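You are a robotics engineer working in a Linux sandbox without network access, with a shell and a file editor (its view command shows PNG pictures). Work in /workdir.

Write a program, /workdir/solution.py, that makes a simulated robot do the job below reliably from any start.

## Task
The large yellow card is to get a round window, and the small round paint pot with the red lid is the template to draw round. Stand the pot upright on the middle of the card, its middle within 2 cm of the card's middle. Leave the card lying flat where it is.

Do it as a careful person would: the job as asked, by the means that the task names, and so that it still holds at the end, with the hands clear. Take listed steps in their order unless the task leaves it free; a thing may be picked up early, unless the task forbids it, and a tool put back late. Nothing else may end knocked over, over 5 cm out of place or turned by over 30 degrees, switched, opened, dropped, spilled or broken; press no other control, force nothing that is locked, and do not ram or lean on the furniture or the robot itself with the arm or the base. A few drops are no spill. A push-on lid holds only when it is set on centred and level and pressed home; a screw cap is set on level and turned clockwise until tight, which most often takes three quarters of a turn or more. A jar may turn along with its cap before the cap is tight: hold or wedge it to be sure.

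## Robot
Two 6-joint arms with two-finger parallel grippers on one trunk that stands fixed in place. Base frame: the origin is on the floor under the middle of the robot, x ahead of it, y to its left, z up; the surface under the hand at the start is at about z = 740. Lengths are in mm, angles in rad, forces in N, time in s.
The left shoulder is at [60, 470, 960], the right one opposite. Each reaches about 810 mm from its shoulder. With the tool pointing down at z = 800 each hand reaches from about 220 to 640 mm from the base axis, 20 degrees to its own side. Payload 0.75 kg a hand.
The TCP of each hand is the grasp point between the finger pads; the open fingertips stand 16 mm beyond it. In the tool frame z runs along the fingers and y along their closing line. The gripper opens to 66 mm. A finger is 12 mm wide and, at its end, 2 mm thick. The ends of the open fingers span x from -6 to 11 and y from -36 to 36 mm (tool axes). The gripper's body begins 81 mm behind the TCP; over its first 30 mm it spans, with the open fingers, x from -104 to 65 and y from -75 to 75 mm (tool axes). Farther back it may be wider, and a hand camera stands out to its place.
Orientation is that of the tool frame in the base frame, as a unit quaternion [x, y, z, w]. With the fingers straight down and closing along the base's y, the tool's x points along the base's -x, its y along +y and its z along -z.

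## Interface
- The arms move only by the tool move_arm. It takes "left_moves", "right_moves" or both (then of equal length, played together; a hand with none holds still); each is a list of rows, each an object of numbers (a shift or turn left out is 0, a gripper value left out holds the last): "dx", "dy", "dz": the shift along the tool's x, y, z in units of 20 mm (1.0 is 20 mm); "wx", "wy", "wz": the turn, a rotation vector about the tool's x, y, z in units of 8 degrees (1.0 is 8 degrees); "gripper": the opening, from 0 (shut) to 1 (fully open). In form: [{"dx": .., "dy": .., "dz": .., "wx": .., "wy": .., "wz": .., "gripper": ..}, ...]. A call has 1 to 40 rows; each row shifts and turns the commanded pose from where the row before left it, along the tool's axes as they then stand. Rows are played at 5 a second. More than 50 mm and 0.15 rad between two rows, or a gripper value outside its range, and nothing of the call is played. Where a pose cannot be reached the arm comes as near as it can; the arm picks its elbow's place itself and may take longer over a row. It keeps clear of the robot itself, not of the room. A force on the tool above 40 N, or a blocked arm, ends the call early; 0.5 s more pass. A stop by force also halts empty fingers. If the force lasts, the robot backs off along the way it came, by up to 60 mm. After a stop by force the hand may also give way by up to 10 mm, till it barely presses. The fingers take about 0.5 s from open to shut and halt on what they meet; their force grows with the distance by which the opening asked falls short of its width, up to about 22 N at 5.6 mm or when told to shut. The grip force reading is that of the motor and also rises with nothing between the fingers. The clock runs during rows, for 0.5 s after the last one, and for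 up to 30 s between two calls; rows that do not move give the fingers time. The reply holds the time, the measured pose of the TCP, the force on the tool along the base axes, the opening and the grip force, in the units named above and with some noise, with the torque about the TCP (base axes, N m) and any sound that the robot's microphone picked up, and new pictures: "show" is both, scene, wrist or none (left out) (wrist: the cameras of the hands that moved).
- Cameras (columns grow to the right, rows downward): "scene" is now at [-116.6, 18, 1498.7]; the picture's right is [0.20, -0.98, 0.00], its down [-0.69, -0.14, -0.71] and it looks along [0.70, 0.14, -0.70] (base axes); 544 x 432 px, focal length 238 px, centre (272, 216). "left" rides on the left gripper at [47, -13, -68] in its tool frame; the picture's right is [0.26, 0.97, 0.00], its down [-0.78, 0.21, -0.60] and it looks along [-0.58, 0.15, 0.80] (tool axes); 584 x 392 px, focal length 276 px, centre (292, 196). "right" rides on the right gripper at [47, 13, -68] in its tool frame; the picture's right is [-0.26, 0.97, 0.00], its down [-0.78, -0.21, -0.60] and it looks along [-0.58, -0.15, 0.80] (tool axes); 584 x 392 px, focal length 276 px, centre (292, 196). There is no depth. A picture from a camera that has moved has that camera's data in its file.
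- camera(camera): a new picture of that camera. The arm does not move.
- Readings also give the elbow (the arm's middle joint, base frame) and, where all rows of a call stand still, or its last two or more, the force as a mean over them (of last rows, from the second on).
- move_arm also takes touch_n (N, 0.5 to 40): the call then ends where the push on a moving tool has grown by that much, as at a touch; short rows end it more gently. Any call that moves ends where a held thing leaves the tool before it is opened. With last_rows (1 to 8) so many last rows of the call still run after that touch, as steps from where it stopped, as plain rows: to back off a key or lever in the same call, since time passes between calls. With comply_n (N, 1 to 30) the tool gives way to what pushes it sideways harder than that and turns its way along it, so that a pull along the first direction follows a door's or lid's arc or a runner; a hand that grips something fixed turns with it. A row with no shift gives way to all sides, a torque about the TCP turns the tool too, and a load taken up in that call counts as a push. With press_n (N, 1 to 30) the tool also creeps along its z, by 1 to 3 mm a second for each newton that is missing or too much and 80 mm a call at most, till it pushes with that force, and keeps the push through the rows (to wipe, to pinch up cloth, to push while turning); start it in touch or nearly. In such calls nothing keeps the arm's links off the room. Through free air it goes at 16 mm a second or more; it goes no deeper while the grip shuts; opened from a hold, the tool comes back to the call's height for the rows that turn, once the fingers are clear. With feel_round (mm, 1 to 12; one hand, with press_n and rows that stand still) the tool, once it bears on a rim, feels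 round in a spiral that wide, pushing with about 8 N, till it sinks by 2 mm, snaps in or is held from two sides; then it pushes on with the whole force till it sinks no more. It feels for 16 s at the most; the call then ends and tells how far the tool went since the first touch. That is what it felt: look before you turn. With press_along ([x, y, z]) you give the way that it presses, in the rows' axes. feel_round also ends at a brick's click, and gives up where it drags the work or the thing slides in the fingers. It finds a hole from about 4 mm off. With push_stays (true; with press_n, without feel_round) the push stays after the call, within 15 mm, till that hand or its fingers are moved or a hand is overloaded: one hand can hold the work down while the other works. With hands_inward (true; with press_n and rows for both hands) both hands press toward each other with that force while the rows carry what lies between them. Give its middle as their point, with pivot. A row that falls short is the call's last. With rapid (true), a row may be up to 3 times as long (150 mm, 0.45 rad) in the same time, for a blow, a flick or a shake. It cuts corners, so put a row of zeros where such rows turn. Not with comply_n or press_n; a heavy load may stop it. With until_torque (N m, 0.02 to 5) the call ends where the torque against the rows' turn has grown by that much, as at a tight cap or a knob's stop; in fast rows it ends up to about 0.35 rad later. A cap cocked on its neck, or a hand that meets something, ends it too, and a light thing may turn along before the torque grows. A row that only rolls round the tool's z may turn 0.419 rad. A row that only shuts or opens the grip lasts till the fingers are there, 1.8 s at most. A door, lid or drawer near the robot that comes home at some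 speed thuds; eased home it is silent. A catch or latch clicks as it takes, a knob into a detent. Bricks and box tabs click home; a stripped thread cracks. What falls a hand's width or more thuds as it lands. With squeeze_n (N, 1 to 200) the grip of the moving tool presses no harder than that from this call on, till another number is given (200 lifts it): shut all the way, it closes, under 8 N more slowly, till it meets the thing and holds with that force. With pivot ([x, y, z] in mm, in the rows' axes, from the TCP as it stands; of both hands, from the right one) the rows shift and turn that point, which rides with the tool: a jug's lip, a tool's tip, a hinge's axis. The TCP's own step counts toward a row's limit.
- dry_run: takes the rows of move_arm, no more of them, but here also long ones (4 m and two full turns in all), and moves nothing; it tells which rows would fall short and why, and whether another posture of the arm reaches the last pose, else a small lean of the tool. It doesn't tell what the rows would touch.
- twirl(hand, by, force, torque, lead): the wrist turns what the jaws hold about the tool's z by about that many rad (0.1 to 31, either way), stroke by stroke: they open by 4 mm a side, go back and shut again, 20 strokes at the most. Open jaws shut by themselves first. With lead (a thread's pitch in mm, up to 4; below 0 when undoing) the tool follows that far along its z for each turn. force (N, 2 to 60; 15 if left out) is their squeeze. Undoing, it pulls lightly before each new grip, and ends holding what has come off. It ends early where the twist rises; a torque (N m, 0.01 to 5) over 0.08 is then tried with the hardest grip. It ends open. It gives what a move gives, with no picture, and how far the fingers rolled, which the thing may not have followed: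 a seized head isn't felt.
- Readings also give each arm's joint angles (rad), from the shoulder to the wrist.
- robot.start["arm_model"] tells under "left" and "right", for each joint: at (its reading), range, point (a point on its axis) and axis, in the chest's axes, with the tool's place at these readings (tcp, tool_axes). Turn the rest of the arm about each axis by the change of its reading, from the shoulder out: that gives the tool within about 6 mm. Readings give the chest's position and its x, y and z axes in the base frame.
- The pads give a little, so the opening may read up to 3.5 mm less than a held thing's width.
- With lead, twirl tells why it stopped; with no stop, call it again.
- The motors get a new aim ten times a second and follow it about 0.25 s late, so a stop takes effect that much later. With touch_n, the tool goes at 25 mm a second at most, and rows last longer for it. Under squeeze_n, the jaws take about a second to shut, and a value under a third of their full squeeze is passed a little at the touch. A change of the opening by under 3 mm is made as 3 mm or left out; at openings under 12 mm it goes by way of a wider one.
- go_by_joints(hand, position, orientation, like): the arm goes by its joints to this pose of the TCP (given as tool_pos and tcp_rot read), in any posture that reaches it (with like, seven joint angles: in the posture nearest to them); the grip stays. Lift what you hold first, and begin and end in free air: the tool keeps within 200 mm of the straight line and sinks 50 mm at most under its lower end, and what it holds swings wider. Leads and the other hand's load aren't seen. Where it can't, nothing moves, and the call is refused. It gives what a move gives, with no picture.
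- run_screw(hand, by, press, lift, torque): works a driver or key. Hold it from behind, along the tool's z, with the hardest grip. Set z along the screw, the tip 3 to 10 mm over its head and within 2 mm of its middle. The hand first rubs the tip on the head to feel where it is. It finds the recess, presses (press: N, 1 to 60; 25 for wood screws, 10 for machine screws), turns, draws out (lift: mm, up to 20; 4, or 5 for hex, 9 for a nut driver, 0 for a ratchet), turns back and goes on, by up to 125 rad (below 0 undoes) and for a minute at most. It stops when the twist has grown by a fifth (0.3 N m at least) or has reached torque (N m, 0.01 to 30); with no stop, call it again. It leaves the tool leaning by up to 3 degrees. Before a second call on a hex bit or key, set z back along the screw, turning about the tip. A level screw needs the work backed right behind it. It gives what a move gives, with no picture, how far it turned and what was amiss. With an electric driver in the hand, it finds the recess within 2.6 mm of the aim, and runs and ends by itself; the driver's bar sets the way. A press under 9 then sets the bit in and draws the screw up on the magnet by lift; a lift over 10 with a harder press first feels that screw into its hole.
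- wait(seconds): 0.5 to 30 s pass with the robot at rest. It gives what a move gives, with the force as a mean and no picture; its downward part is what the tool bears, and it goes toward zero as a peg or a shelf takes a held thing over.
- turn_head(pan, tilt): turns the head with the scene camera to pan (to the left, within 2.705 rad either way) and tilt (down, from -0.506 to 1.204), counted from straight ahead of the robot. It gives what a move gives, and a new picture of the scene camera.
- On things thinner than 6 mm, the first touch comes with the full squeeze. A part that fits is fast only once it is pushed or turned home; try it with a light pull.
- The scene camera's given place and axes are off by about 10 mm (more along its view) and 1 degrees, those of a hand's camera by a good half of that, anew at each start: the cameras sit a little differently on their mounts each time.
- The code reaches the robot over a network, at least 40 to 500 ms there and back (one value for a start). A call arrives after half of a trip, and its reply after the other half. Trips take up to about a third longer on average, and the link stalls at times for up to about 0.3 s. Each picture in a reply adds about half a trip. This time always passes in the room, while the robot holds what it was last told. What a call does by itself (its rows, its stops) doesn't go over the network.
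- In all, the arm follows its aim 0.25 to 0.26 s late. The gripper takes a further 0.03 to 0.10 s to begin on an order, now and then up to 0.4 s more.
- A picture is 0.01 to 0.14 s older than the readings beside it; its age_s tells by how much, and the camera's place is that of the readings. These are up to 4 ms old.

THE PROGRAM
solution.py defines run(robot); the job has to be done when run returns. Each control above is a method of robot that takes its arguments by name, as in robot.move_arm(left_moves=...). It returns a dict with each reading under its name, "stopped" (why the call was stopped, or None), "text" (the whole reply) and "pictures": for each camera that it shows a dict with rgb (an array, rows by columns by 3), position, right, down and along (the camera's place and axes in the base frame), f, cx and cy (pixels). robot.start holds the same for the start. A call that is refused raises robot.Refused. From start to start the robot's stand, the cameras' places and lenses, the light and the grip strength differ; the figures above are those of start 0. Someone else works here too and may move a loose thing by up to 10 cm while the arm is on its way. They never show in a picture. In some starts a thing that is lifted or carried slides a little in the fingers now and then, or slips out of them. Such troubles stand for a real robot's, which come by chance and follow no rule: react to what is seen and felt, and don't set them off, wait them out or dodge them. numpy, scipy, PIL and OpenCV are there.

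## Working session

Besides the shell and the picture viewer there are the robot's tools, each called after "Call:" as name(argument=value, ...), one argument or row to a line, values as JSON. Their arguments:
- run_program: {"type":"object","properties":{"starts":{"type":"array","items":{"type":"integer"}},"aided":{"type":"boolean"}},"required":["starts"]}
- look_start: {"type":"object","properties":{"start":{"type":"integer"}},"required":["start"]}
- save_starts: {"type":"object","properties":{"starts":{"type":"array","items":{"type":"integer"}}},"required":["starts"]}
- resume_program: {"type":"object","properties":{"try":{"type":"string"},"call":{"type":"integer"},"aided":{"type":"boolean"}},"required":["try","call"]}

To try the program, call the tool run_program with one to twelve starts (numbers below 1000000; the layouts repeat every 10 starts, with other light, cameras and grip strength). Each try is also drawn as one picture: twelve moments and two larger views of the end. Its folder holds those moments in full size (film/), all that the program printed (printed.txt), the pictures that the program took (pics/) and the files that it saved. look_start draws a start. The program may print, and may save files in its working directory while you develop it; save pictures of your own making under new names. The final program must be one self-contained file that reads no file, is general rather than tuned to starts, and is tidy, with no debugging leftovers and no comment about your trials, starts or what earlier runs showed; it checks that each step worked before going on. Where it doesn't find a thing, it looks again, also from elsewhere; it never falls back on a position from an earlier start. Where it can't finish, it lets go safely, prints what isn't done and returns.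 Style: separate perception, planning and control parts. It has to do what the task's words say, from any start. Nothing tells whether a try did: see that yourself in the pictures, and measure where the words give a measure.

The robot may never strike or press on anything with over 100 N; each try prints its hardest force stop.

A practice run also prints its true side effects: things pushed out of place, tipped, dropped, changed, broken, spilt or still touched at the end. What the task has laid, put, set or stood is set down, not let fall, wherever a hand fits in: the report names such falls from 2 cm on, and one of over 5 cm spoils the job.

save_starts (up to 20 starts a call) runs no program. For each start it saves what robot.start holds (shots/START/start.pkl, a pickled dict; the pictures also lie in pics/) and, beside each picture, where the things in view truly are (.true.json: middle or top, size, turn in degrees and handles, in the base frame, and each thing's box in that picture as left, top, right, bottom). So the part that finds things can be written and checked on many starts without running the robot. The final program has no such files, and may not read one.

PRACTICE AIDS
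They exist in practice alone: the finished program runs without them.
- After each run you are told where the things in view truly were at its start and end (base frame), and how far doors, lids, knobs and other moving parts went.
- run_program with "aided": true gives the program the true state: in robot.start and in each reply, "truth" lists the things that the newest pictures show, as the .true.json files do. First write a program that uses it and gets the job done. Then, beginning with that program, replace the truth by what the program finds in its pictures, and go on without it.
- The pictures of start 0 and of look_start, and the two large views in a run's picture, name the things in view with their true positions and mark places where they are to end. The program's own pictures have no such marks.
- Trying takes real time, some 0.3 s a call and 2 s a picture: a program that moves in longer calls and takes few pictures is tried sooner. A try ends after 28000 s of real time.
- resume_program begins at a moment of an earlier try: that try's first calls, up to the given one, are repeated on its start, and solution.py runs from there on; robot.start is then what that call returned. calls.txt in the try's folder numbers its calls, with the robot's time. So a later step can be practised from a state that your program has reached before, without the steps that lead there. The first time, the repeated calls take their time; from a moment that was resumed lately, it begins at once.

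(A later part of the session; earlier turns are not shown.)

View /workdir/dev/z.png

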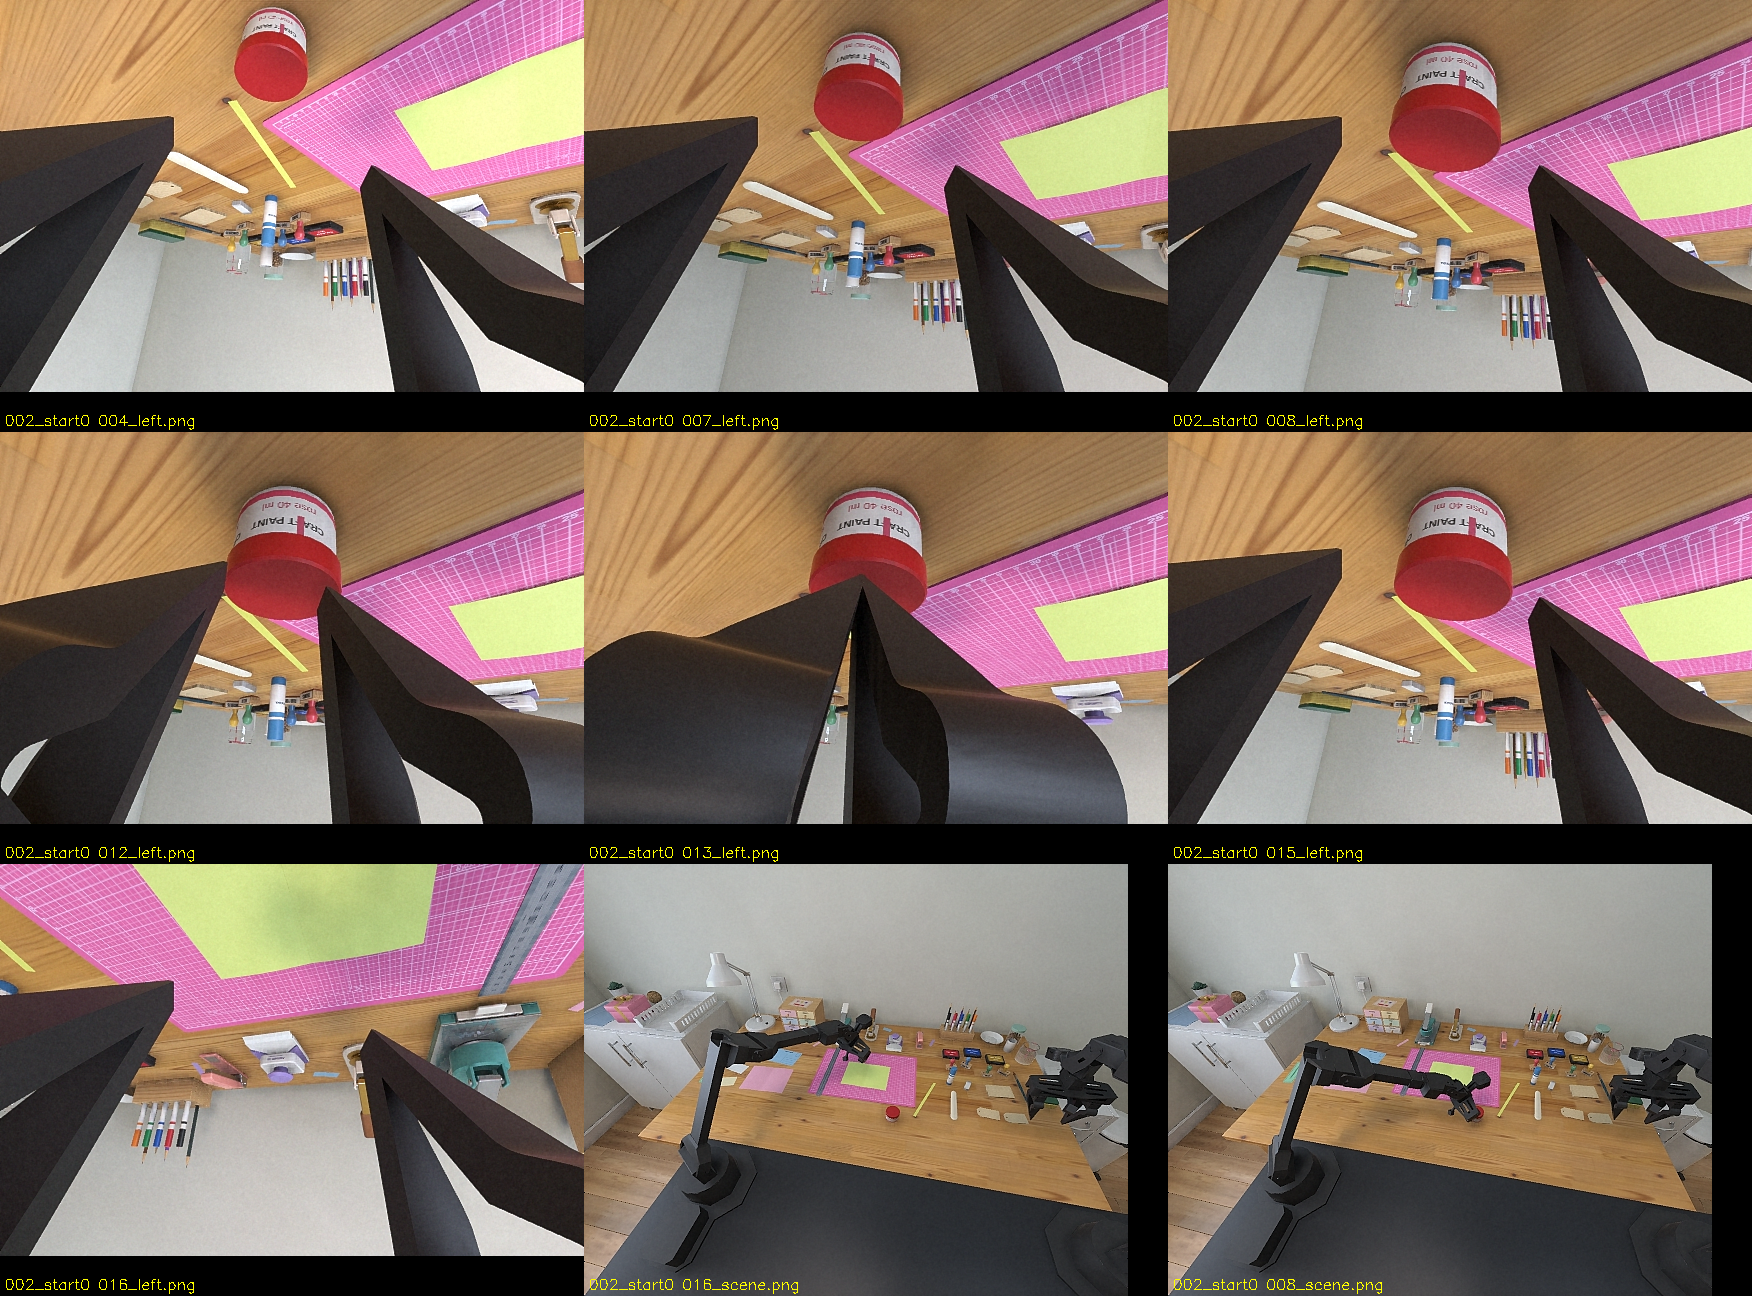

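```bash
cd /workdir; cat > dev/b.py <<'E'
import json,pickle,numpy as np,cv2
from scipy.spatial.transform import Rotation as Ro
np.set_printoptions(precision=2,suppress=True,linewidth=200)
tiles=[]
for i in range(20):
    s=pickle.load(open(f'shots/{i}/start.pkl','rb'))
    im=s['pictures']['left']['rgb']
    if i<8:
        tiles.append(np.vstack([cv2.resize(im[100:170,160:230],None,fx=3,fy=3,interpolation=cv2.INTER_NEAREST),cv2.resize(im[150:220,355:425],None,fx=3,fy=3,interpolation=cv2.INTER_NEAREST)]))
    t=json.load(open(f'shots/{i}/pics/000_scene.true.json'))['things']
    c=s['pictures']['scene'];hsv=cv2.cvtColor(c['rgb'].astype(np.float32)/255,cv2.COLOR_RGB2HSV)
    out=[]
    for n in('paint pot lid','perforated card'):
        b=[o for o in t if o['name']==n][0]['box'];x,y=(b[0]+b[2])//2,(b[1]+b[3])//2
        out.append(np.median(hsv[y-2:y+3,x-2:x+3].reshape(-1,3),0))
    b=[o for o in t if o['name']=='paint pot lid'][0]['box'];x,y=b[0]-15,b[3]+5
    out.append(np.median(hsv[y-2:y+3,x-2:x+3].reshape(-1,3),0))
    b=[o for o in t if o['name']=='perforated card'][0]['box'];x,y=b[2]+5,(b[1]+b[3])//2+3
    out.append(np.median(hsv[y-2:y+3,x-2:x+3].reshape(-1,3),0))
    print(i,*out)
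cv2.imwrite('dev/z.png',np.hstack(tiles)[:,:,::-1])
E
python3 dev/b.py
```

```text
0 [358.42   0.75   0.6 ] [72.15  0.39  0.79] [32.41  0.51  0.67] [325.89   0.47   0.78]
1 [358.1    0.75   0.67] [66.51  0.39  0.84] [29.69  0.52  0.73] [329.13   0.48   0.85]
2 [356.25   0.74   0.6 ] [81.89  0.36  0.81] [32.93  0.48  0.67] [317.65   0.44   0.77]
3 [358.43   0.74   0.62] [73.42  0.39  0.78] [33.55  0.55  0.65] [325.81   0.46   0.78]
4 [357.78   0.75   0.57] [70.13  0.38  0.77] [29.64  0.53  0.62] [326.74   0.48   0.75]
5 [357.91   0.74   0.61] [74.17  0.39  0.73] [31.91  0.54  0.67] [326.53   0.48   0.78]
6 [356.9    0.74   0.62] [73.67  0.37  0.81] [31.4   0.49  0.68] [321.94   0.48   0.8 ]
7 [357.93   0.74   0.78] [70.12  0.33  0.98] [30.28  0.51  0.86] [324.81   0.43   0.94]
8 [356.41   0.73   0.63] [76.    0.34  0.87] [31.5   0.46  0.69] [318.71   0.45   0.82]
9 [358.06   0.74   0.64] [74.82  0.4   0.79] [33.4   0.54  0.7 ] [328.2    0.46   0.84]
10 [358.58   0.75   0.66] [67.14  0.4   0.8 ] [30.29  0.55  0.72] [330.71   0.37   0.38]
11 [357.67   0.74   0.69] [71.43  0.36  0.91] [30.62  0.51  0.75] [324.     0.45   0.86]
12 [358.12   0.73   0.69] [75.37  0.38  0.86] [33.71  0.54  0.76] [324.49   0.44   0.88]
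13 [356.84   0.73   0.71] [73.25  0.33  0.93] [30.62  0.48  0.78] [319.6    0.44   0.89]
14 [358.57   0.74   0.67] [72.27  0.4   0.84] [32.67  0.54  0.72] [329.11   0.45   0.86]
15 [357.95   0.74   0.62] [69.63  0.38  0.82] [30.34  0.51  0.67] [326.25   0.48   0.8 ]
16 [357.5    0.72   0.66] [78.99  0.35  0.88] [33.1   0.48  0.72] [321.06   0.44   0.85]
17 [357.93   0.75   0.61] [71.71  0.39  0.81] [30.68  0.52  0.66] [325.62   0.48   0.79]
18 [358.52   0.76   0.62] [67.3   0.41  0.71] [29.4   0.55  0.7 ] [332.55   0.45   0.76]
19 [358.52   0.74   0.64] [68.76  0.41  0.86] [31.28  0.53  0.7 ] [329.7    0.48   0.83]
```

View /workdir/dev/z.png

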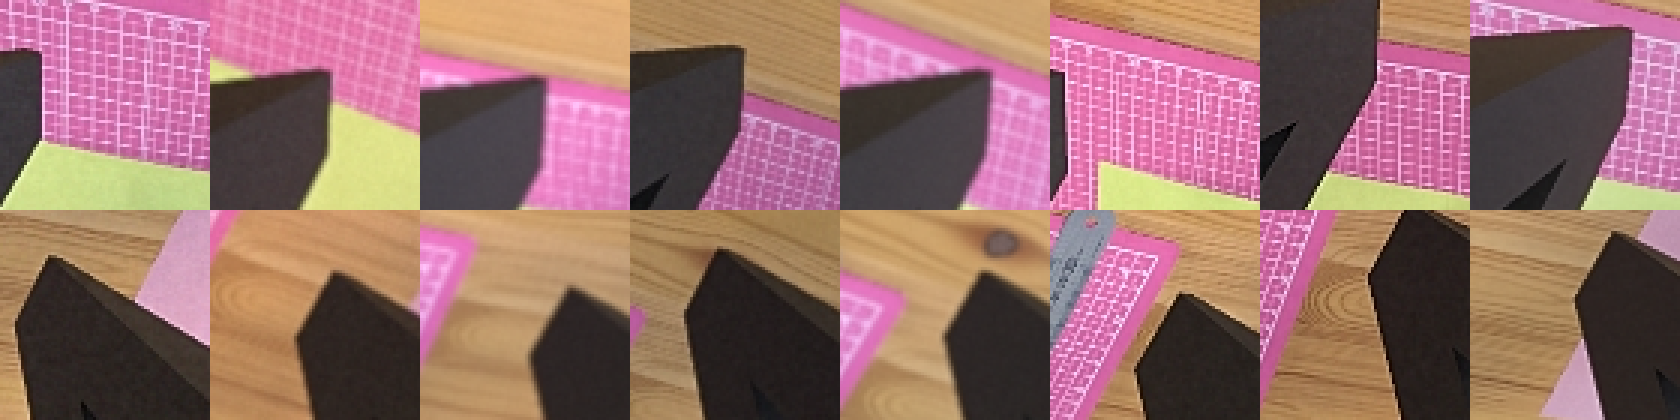

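```bash
cd /workdir; cat > dev/c.py <<'E'
import json,pickle,numpy as np,cv2
from scipy.spatial.transform import Rotation as Ro
from scipy.optimize import least_squares
np.set_printoptions(precision=2,suppress=True,linewidth=200)
def corners(im,side):
    v=im.max(2).astype(np.float32)
    S=4
    v=cv2.resize(v,None,fx=S,fy=S,interpolation=cv2.INTER_CUBIC)
    m=(v<105).astype(np.uint8)
    m=cv2.morphologyEx(m,cv2.MORPH_OPEN,np.ones((5,5),np.uint8))
    n,lab,st,_=cv2.connectedComponentsWithStats(m)
    res=[]
    for seed in([(60,160),(480,260)] if side=='left' else [(104,260),(524,160)]):
        l=lab[seed[1]*S,seed[0]*S]
        c=max(cv2.findContours((lab==l).astype(np.uint8),cv2.RETR_EXTERNAL,cv2.CHAIN_APPROX_NONE)[0],key=len)[:,0]
        c=(c+0.5)/S-0.5
        c=c[c[:,1]<240]
        if side=='right': c[:,0]=583-c[:,0]
        near=(seed[0]<292)==(side=='left')
        # three lines
        if near: A=c[np.argmax(c@[1,-1])]; B=A+[0,30]; U=A+[-60,5]; D=B+[-25,43]
        else: A=c[np.argmax(c@[-0.25,-1])]; B=A+[-11,22]; U=A+[50,30]; D=B+[8,45]
        def line(P,Q):
            for tol in(6,2,1):
                d=(Q-P)/np.linalg.norm(Q-P);t=(c-P)@d/np.linalg.norm(Q-P);e=(c-P)@[-d[1],d[0]]
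                k=(t>.2)&(t<.8)&(abs(e)<tol);mu=c[k].mean(0);d=np.linalg.svd(c[k]-mu,full_matrices=False)[2][0]
                P=mu+d*((P-mu)@d);Q=mu+d*((Q-mu)@d)
            return np.cross([*P,1],[*Q,1])
        l1,l2,l3=line(U,A),line(A,B),line(B,D)
        for a,b in((l1,l2),(l2,l3)):
            x=np.cross(a,b);res.append((near,x[:2]/x[2]))
    return np.array([p for n,p in res if n]+[p for n,p in res if not n])
if __name__=='__main__':
  allc=[]
  for i in range(20):
    s=pickle.load(open(f'shots/{i}/start.pkl','rb'))
    for side in('left','right'):
        try: k=corners(s['pictures'][side]['rgb'],side)
        except Exception as e: print(i,side,'fail');continue
        allc.append(k)
        if i<5:print(i,side,k.ravel())
  allc=np.array(allc);print(np.median(allc,0).ravel(),allc.std(0).ravel())
  s=pickle.load(open(f'shots/0/start.pkl','rb'))
  Rs=[];ps=[]
  for i in range(20):
    s=pickle.load(open(f'shots/{i}/start.pkl','rb'))
    R=Ro.from_quat(s['left_tcp_rot']).as_matrix();p=np.array(s['left_tool_pos']);c=s['pictures']['left']
    Rs.append(R.T@np.column_stack([c['right'],c['down'],c['along']]));ps.append(R.T@(c['position']-p))
  Rc=Ro.from_matrix(Rs).mean().as_matrix();pc=np.median(ps,0);print(Rc,pc)
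  def proj(X,m):
    q=(X-pc-m[:3])@Rc@Ro.from_rotvec(m[3:]).as_matrix();return 276.2*q[:,:2]/q[:,2:]+[291.5,195.5]
  def tips(g): return np.array([[g[0],-g[2],g[3]],[g[1],-g[2],g[3]],[g[0],g[2],g[3]],[g[1],g[2],g[3]]])
  print(proj(tips([6,-6,33,16]),np.zeros(6)).ravel())
  def f(x):
    g=x[:4];M=x[4:].reshape(-1,6)
    return np.concatenate([(proj(tips(g),m)-k).ravel()/0.4 for m,k in zip(M,allc)]+[(M/[3,3,3,.01,.01,.01]).ravel(),[(g[2]-33)/1.]])
  r=least_squares(f,np.r_[6,-6,33,16,np.zeros(6*len(allc))],loss='soft_l1')
  print(r.x[:4]);M=r.x[4:].reshape(-1,6);print(M[:,:3].std(0),np.degrees(M[:,3:].std(0)),M.mean(0));print(np.abs(r.fun[:8*len(allc)].reshape(-1,8)*.4).mean(0));print(M[::2,:3].T)
E
python3 dev/c.py
```

```text
0 left [173.12 115.58 173.12 145.1  371.38 163.61 359.41 187.4 ]
0 right [204.11 114.13 202.05 144.84 396.21 162.2  383.19 185.57]
1 left [199.41 122.79 198.14 150.94 396.   169.34 383.18 192.65]
1 right [197.99 119.9  196.35 147.42 381.3  165.43 369.52 188.1 ]
2 left [200.71 125.59 198.89 154.99 404.74 174.6  390.98 198.49]
2 right [181.1  114.65 180.56 144.22 379.56 163.43 366.96 184.71]
3 left [197.91 114.3  196.01 143.17 383.91 160.88 372.36 184.76]
3 right [213.06 127.69 210.94 153.42 396.93 172.95 384.77 194.04]
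4 left [209.5  122.65 207.33 150.95 402.28 169.38 389.44 191.75]
4 right [183.21 116.66 183.05 143.96 366.02 161.8  355.08 184.45]
6 left fail
7 left fail
7 right fail
9 right fail
11 left fail
11 right fail
13 left fail
14 left fail
15 right fail
16 left fail
17 right fail
19 right fail
[197.95 120.82 196.18 149.25 388.19 167.82 376.42 189.65] [14.29  6.57 13.34  5.96 13.46  6.08 12.55  6.07]
[[ 0.26 -0.78 -0.58]
 [ 0.97  0.21  0.15]
 [ 0.   -0.6   0.8 ]] [ 47.5  -12.55 -67.53]
[195.96 126.99 193.97 159.13 385.71 172.34 371.4  198.4 ]
[13.43  4.58 28.71  4.95]
[2.25 3.49 4.13] [0.13 0.24 0.3 ] [ 0.03  1.47  0.12 -0.    0.   -0.  ]
[0.16 0.24 0.19 0.26 0.13 0.31 0.16 0.37]
[[-0.06 -0.38 -1.37 -0.46 -0.52 -4.07 -4.53  5.02 -2.55 -2.28  1.16  3.05  0.75 -0.46]
 [ 7.37  0.72 -0.4   2.04 -1.75  5.31  1.07  6.69  5.14 -5.87  3.76  0.57 -1.42  5.71]
 [ 0.45  1.87  5.37 -3.66  0.9  13.25  2.69 -7.05  1.36  4.79 -2.4  -3.    3.3   3.85]]/workdir/dev/c.py:26: RuntimeWarning: Mean of empty slice.
  k=(t>.2)&(t<.8)&(abs(e)<tol);mu=c[k].mean(0);d=np.linalg.svd(c[k]-mu,full_matrices=False)[2][0]
numpy/_core/_methods.py:136: RuntimeWarning: invalid value encountered in divide
  ret = um.true_divide(
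```

```bash
cd /workdir; cat > dev/vis.py <<'E'
import numpy as np, cv2
from scipy.optimize import least_squares
from scipy.spatial.transform import Rotation
from scipy import ndimage

LID_RADIUS, LID_HEIGHT, POT_HEIGHT = 26.5, 12.0, 42.0

def turn(v): return Rotation.from_rotvec(v).as_matrix()

class Camera:
    def __init__(s, position, axes, f, centre):
        s.position, s.axes, s.f, s.centre = np.asarray(position, float), axes, f, centre
    @classmethod
    def of(c, p):
        A = np.column_stack([p['right'], p['down'], p['along']])
        return c(p['position'], Rotation.from_matrix(A).as_matrix(), p['f'], np.array([p['cx'], p['cy']])-0.5)
    def moved(s, R, t): return Camera(R@s.position+t, R@s.axes, s.f, s.centre)
    def project(s, X):
        q = (X-s.position)@s.axes
        return s.f*q[..., :2]/np.maximum(q[..., 2:], 1.)+s.centre
    def rays(s, px):
        px = np.atleast_2d(px)
        return np.column_stack([(px-s.centre)/s.f, np.ones(len(px))])@s.axes.T
    def on_level(s, px, z):
        r = s.rays(px)
        return s.position+r*((z-s.position[2])/np.minimum(r[:, 2:], -1e-3))

def smooth(rgb): return cv2.GaussianBlur(rgb.astype(np.float32), (0, 0), 0.6)
def redness(rgb):
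    r, g, b = np.moveaxis(smooth(rgb), 2, 0)
    return (r-np.maximum(g, b))/(r+15)-0.45
def yellowness(rgb):
    r, g, b = np.moveaxis(smooth(rgb), 2, 0)
    return np.minimum(g/(r+5)-0.85, (g-b)/(g+20)-0.12)
def darkness(rgb):
    v = smooth(rgb).max(2)
    return 1-v/(0.5*np.percentile(v, 85))

def edge_points(score, mask, hidden=None):
    pts = []
    for axis in (0, 1):
        for step in (1, -1):
            out = ~np.roll(mask, -step, axis) & mask
            out[[0, -1]] = out[:, [0, -1]] = False
            if hidden is not None: out &= ~hidden
            y, x = np.nonzero(out)
            dy, dx = (step, 0) if axis == 0 else (0, step)
            a, b = score[y, x], score[y+dy, x+dx]
            k = (a > 0) & (b <= 0)
            t = a[k]/(a[k]-b[k])
            pts.append(np.column_stack([x[k]+dx*t, y[k]+dy*t]))
    return np.vstack(pts)

def blobs(mask, least):
    n, lab, st, _ = cv2.connectedComponentsWithStats(mask.astype(np.uint8))
    return [ndimage.binary_fill_holes(lab == i) for i in 1+np.argsort(-st[1:, 4]) if st[i, 4] >= least]

ANG = np.linspace(0, 2*np.pi, 120, endpoint=False)
RING = np.column_stack([np.cos(ANG), np.sin(ANG)])
def lid_outline(cam, centre, R, r=LID_RADIUS, h=LID_HEIGHT):
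    X = np.vstack([np.column_stack([r*RING, np.full(len(RING), z)]) for z in (-h/2, h/2)])
    return cam.project(X@R.T+centre)
def outside(px, outline):
    return (px@RING.T-(outline@RING.T).max(0)).max(1)
def quad_dist(px, q):
    d = np.roll(q, -1, 0)-q
    n = np.column_stack([d[:, 1], -d[:, 0]])/np.linalg.norm(d, axis=1)[:, None]
    n *= np.sign(((q-q.mean(0))*n).sum(1))[:, None]
    return (px@n.T-(q*n).sum(1)).max(1)
E
cat > dev/kin.py <<'E'
import sys,pickle,json
sys.path.insert(0,'dev')
from vis import *
from c import corners
np.set_printoptions(precision=1,suppress=True,linewidth=200)
TIPS=np.array([[8.3,-33,16],[-1.9,-33,16],[8.3,33,16],[-1.9,33,16]])
def truth(i):
    t=json.load(open(f'shots/{i}/pics/000_scene.true.json'))['things']
    return np.array([o for o in t if o['name']=='paint pot lid'][0]['centre']),np.array([o for o in t if o['name']=='perforated card'][0]['corners'])+[0,0,1]
def main(run,start):
    log=pickle.load(open(f'runs/{run}/log.pkl','rb'))
    lid,card=truth(start)
    reps=[(t,r) for t,p,R,r in log if 'left' in r.get('pictures',{})]
    ims=[r['pictures']['left']['rgb'] for t,r in reps if r['left_width']>65]
    mx=np.max(ims,0).astype(np.float32); mx*=200/np.percentile(mx.max(2),60)
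    k=corners(mx,'left')
    for tag,r in reps:
        p=np.array(r['left_tool_pos']);R=Rotation.from_quat(r['left_tcp_rot']).as_matrix()
        pic=r['pictures']['left'];cam=Camera.of(pic).moved(R.T,-R.T@p)
        if tag==reps[0][0]:
            base=cam
            m=least_squares(lambda m:np.r_[(Camera(base.position+m[:3],turn(m[3:])@base.axes,cam.f,cam.centre).project(TIPS)-k).ravel()/.4,m/[4,4,4,.006,.006,.006]],np.zeros(6)).x
            mount=Camera(base.position+m[:3],turn(m[3:])@base.axes,cam.f,cam.centre);print('mount',m[:3],np.degrees(m[3:]))
        rgb=pic['rgb'];hid=ndimage.binary_dilation(darkness(rgb)>0,iterations=3)&(redness(rgb)<0)
        hid=ndimage.binary_dilation(hid&(darkness(rgb)>0),iterations=4)
        rb=blobs(ndimage.binary_opening(redness(rgb)>0,iterations=2),800);yb=blobs(yellowness(rgb)>0,2500)
        if not yb: continue
        rp=edge_points(redness(rgb),ndimage.binary_dilation(rb[0],iterations=2)&(redness(rgb)>0),hid) if rb and r['left_width']>60 and not tag.startswith('x') else np.zeros((0,2))
        if rb: hid|=ndimage.binary_dilation(rb[0],iterations=5)
        yp=edge_points(yellowness(rgb),yb[0],hid)
        def res(x):
            c=mount.moved(turn(x[3:])@R,p+x[:3])
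            return np.r_[outside(rp,lid_outline(c,lid,np.eye(3))),quad_dist(yp,c.project(card)),x/[30,30,30,1,1,1]]
        x=least_squares(res,np.zeros(6),x_scale=[1,1,1,.01,.01,.01]).x
        f=least_squares(res,x,loss='cauchy',x_scale=[1,1,1,.01,.01,.01]);x=f.x
        print(f'{tag:10s}',p,'true-read',x[:3],'rot',np.degrees(x[3:]),'tool',np.degrees(R.T@x[3:]),len(rp),len(yp),'%.2f'%np.median(abs(f.fun)))
if __name__=='__main__': main(sys.argv[1],int(sys.argv[2]))
E
python3 dev/kin.py 002_start0 0
```

```text
mount [-0.8  5.8  1. ] [ 0.   0.  -0.1]
hover150   [385.9  70.1 908.2] true-read [-3.5  2.7 -0.6] rot [ 2.7 -2.7 -3.3] tool [-1.6  0.3  4.8] 306 543 0.29
hover100   [397.8  54.  859.6] true-read [-5.7  0.7 -0.3] rot [ 2.7 -2.6 -3.8] tool [-1.4  0.4  5.2] 336 467 0.27
hover60    [409.8  38.3 825.7] true-read [-6.3 -0.5 -1.9] rot [ 2.2 -2.8 -3.8] tool [-1.2 -0.   5. ] 400 395 0.29
half       [409.7  34.8 815.7] true-read [ 2.2 -4.5 -9.7] rot [ 2.3 -3.5 -3.3] tool [-2.  -0.4  4.9] 0 364 0.26
shut       [409.1  34.6 815.5] true-read [  3.1  -4.7 -10.3] rot [ 2.2 -3.6 -3.4] tool [-1.9 -0.6  5. ] 0 344 0.24
open       [408.9  34.2 815.5] true-read [-6.5 -1.2 -2.9] rot [ 2.1 -2.8 -3.8] tool [-1.1 -0.1  5. ] 405 341 0.24
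card120    [586.3 174.8 907.6] true-read [-4.1 -6.6 -3.3] rot [ 4.7 -2.1 -2.3] tool [-3.2  0.5  4.6] 0 531 0.09
card0      [641.8 146.  801.6] true-read [-4.7 -5.9 -2. ] rot [ 4.6 -1.9 -2.2] tool [-3.2  0.5  4.4] 0 759 0.09
```

```bash
cd /workdir; cat > dev/sc.py <<'E'
import sys,pickle,json
sys.path.insert(0,'dev')
from vis import *
from kin import truth
np.set_printoptions(precision=1,suppress=True,linewidth=200)
def rect(x,z):
    c,s=np.cos(x[2]),np.sin(x[2])
    q=np.array([[1,1],[-1,1],[-1,-1],[1,-1]])*x[3:5]/2@np.array([[c,s],[-s,c]])+x[:2]
    return np.column_stack([q,np.full(4,z)])
for i in range(20):
    s=pickle.load(open(f'shots/{i}/start.pkl','rb'));pic=s['pictures']['scene'];cam=Camera.of(pic);rgb=pic['rgb']
    lid,card=truth(i)
    hid=ndimage.binary_dilation((darkness(rgb)>0)&(redness(rgb)<0),iterations=2)
    Y=yellowness(rgb);yb=blobs(Y>0,100)
    yp=edge_points(Y,yb[0],hid)
    (cx,cy),(w,h),a=cv2.minAreaRect(cam.on_level(yp,743)[:,:2].astype(np.float32))
    f=least_squares(lambda x:quad_dist(yp,cam.project(rect(x,743))),[cx,cy,np.radians(a),w,h],loss='cauchy',f_scale=.5,x_scale=[1,1,.01,1,1])
    Rd=redness(rgb);out=[]
    for b in blobs(Rd>0,25):
        rp=edge_points(Rd,b,hid)
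        if len(rp)<10: continue
        c0=cam.on_level(np.argwhere(b).mean(0)[::-1],776)[0]
        g=least_squares(lambda x:outside(rp,lid_outline(cam,np.r_[x[:2],776],np.eye(3),x[2])),[*c0[:2],26],loss='cauchy',f_scale=.5)
        out.append((g.x,np.sqrt(np.mean(g.fun**2))))
    out.sort(key=lambda o:np.linalg.norm(o[0][:2]-lid[:2]))
    e1=out[0][0][:2]-lid[:2];e2=f.x[:2]-card.mean(0)[:2]
    print(i,'pot',e1,'r %.1f %.2f'%(out[0][0][2],out[0][1]),'card',e2,'rel',e2-e1,'size',np.sort(f.x[3:]),'yaw %.1f'%((np.degrees(f.x[2])+45)%90-45),[int(b.sum()) for b in yb],[(o[0].round(),round(o[1],2)) for o in out[1:]])
E
python3 dev/sc.py | sed 's/array//g; s/np.float64//g'
```

```text
0 pot [ 25.5 -20.8] r 25.8 0.13 card [ 28.6 -20.1] rel [3.1 0.7] size [151.2 198.8] yaw -1.4 [996, 392, 256, 254, 180, 171, 169] []
1 pot [-14.3 -12.8] r 24.2 0.17 card [-18.8 -18.4] rel [-4.5 -5.6] size [141.4 192.6] yaw -3.2 [1221, 458, 293, 269, 184, 116] []
2 pot [-17.3   5.1] r 22.4 0.23 card [-978.9  444.4] rel [-961.6  439.3] size [ 28.3 345.9] yaw 4.1 [1574, 862, 748, 502, 334, 150, 234, 208, 200] []
3 pot [13.2  2.7] r 25.5 0.13 card [15.8  5. ] rel [2.7 2.4] size [149.2 198.9] yaw -2.0 [869, 340, 233, 168, 149] []
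4 pot [ 3.6 -7.5] r 25.4 0.16 card [ 7.1 -5. ] rel [3.5 2.6] size [149.5 199.8] yaw -2.2 [1107, 275, 236, 204, 138] [(([ 762., -234.,   46.]), (2.27))]
5 pot [-24.3  14.4] r 23.8 0.20 card [-33.2  17.1] rel [-8.9  2.7] size [142.5 194. ] yaw -1.5 [1554, 369, 396, 285, 240, 189, 169, 153] []
6 pot [-9.4 -5.3] r 24.2 0.16 card [-14.4  -3.9] rel [-5.   1.3] size [144.3 194.5] yaw -1.3 [783, 267, 191, 134, 223, 116] []
7 pot [-2.9  7.1] r 23.6 0.17 card [-4.8  1.3] rel [-1.9 -5.8] size [143.4 191.8] yaw -3.3 [923, 432, 265, 187, 134, 198, 111] []
8 pot [3.2 0.5] r 23.6 0.19 card [-0.5  1. ] rel [-3.7  0.5] size [142.6 193.1] yaw -2.3 [912, 337, 123] []
9 pot [-4.3 -1.2] r 24.8 0.14 card [-6.5 -0.4] rel [-2.2  0.8] size [145.4 196.1] yaw -2.6 [879, 325, 218, 200, 153, 101] []
10 pot [-4.7 11.9] r 24.9 0.14 card [-4.3 10.5] rel [ 0.4 -1.5] size [143.5 195.8] yaw -3.4 [839, 238, 156] []
11 pot [24.5  4.4] r 25.2 0.13 card [32.2  2.7] rel [ 7.7 -1.7] size [150.4 198.8] yaw -3.4 [1012, 466, 307, 182, 144, 114, 220] []
12 pot [9.1 4.2] r 25.0 0.09 card [10.5  5.4] rel [1.4 1.2] size [147.9 196.8] yaw -2.3 [843, 401, 153, 137, 106, 288, 105] []
13 pot [12.6  6.3] r 23.2 0.19 card [7.5 9. ] rel [-5.1  2.7] size [143.9 192.3] yaw -0.8 [766, 330, 136, 136, 109] [(([ 840., -195.,   15.]), (0.46))]
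14 pot [-25.1 -21.3] r 24.2 0.15 card [-33.8 -29.3] rel [-8.7 -8. ] size [141.  191.9] yaw -2.5 [1451, 504, 398, 352, 286, 230, 198, 154] []
15 pot [-25.3 -14.8] r 24.6 0.16 card [-33.6 -19.7] rel [-8.3 -4.9] size [141.1 192.1] yaw -2.3 [1608, 451, 446, 337, 280, 171, 350] [(([ 676., -398., -133.]), (2.17))]
16 pot [-12.6  -2.1] r 23.5 0.19 card [-15.3  -5. ] rel [-2.8 -2.9] size [145.1 194.8] yaw -2.5 [1099, 374, 263, 237, 199, 179, 120] []
17 pot [  8.9 -11.5] r 25.0 0.16 card [  7.9 -11.5] rel [-1.  0.] size [148.7 196. ] yaw -1.2 [1459, 500, 364, 249, 234, 353, 171, 252] []
18 pot [ 5.4 -6.9] r 26.1 0.15 card [ 3.3 -3.8] rel [-2.1  3.1] size [143.6 196.8] yaw -1.7 [905, 793, 398, 196, 131] []
19 pot [16.8  0.5] r 24.8 0.19 card [ 37.6 867.6] rel [ 20.8 867.1] size [ 150.9 1928. ] yaw -1.3 [1116, 422, 267, 254, 183, 158, 150, 118, 118] []
```

```bash
cd /workdir; cat > dev/fing.py <<'E'
import sys,pickle,json
sys.path.insert(0,'dev')
from vis import *
np.set_printoptions(precision=2,suppress=True,linewidth=200)
def samples(g):
    x1,x0,th,a,b,c=g
    P=np.array([[b,c,0],[x1,33+th,16],[x1,33,16],[x0,33,16],[a,33,0]])
    S=np.vstack([np.linspace(P[0],P[1],10,endpoint=False),np.linspace(P[2],P[3],12)[1:-1],np.linspace(P[4],P[3],10,endpoint=False)])
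    return np.vstack([S,S*[1,-1,1]])
data=[]
grid=np.stack(np.meshgrid(*[np.arange(-14,15,2.)]*3),-1).reshape(-1,1,3)
g0=np.array([8.3,-1.9,1.,-6,12,40])
for i in range(20):
    s=pickle.load(open(f'shots/{i}/start.pkl','rb'))
    for side in('left','right'):
        p=np.array(s[side+'_tool_pos']);R=Rotation.from_quat(s[side+'_tcp_rot']).as_matrix()
        pic=s['pictures'][side];cam=Camera.of(pic).moved(R.T,-R.T@p)
        v=smooth(pic['rgb']).max(2);dark=v<0.6*np.percentile(v,80)
        D=ndimage.distance_transform_edt(~dark)-ndimage.distance_transform_edt(dark);D=ndimage.gaussian_filter(D-0.5*np.sign(D),0.8)
        def dist(X,D=D,cam=cam): 
            q=cam.project(X);return ndimage.map_coordinates(D,[q[...,1],q[...,0]],order=1,mode='nearest')
        c=np.minimum(abs(dist(samples(g0)-grid)),8).mean(1)
        data.append((dist,grid[c.argmin(),0]))
def f(x):
    return np.concatenate([d(samples(x[:6])-m) for (d,_),m in zip(data,x[6:].reshape(-1,3))]+[x[6:]/8])
r=least_squares(f,np.r_[g0,np.ravel([m for _,m in data])],loss='soft_l1',f_scale=.5,max_nfev=60)
M=r.x[6:].reshape(-1,3)
print(r.x[:6],M.mean(0),M.std(0),M[::2].mean(0),M[1::2].mean(0));print(np.sqrt((r.fun[:60*40].reshape(40,-1)**2).mean(1)));print(M[::2].T)
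E
python3 dev/fing.py
```

```text
[ 7.53 -2.66  0.69 -5.55 10.66 40.95] [ 0.21 -0.42 -0.74] [4.54 3.91 5.08] [-0.87 -1.12 -0.63] [ 1.3   0.29 -0.85]
[0.24 0.48 0.5  0.47 0.52 0.38 0.42 0.8  0.5  0.43 0.73 0.48 0.6  0.47 0.36 0.62 0.71 0.42 0.51 0.57 0.8  0.89 0.65 0.72 0.59 1.04 0.46 1.5  0.37 1.21 0.46 0.7  0.44 0.76 0.36 1.   0.56 0.68 0.56
 1.34]
[[ -0.52  -1.25  -3.38  -0.55  -2.15  -4.97  -9.57  -4.25  -2.18  -1.41  -3.73   4.38  -3.13  -9.52   9.28   2.18   9.5   -0.7    0.86   3.63]
 [  6.05  -2.59  -3.2    1.41  -3.82   4.58  -0.58  -5.18  -6.51   5.38   5.77  -4.2   -9.53   0.25  -0.31  -0.87  -4.42  -3.66  -0.51  -0.55]
 [  0.7    2.17   6.05  -3.9    1.01  15.12   1.03  -3.19  -1.5   -2.7    1.63  -4.18   5.67   1.46  -9.19  -4.05 -11.57   3.79  -8.78  -2.09]]
```

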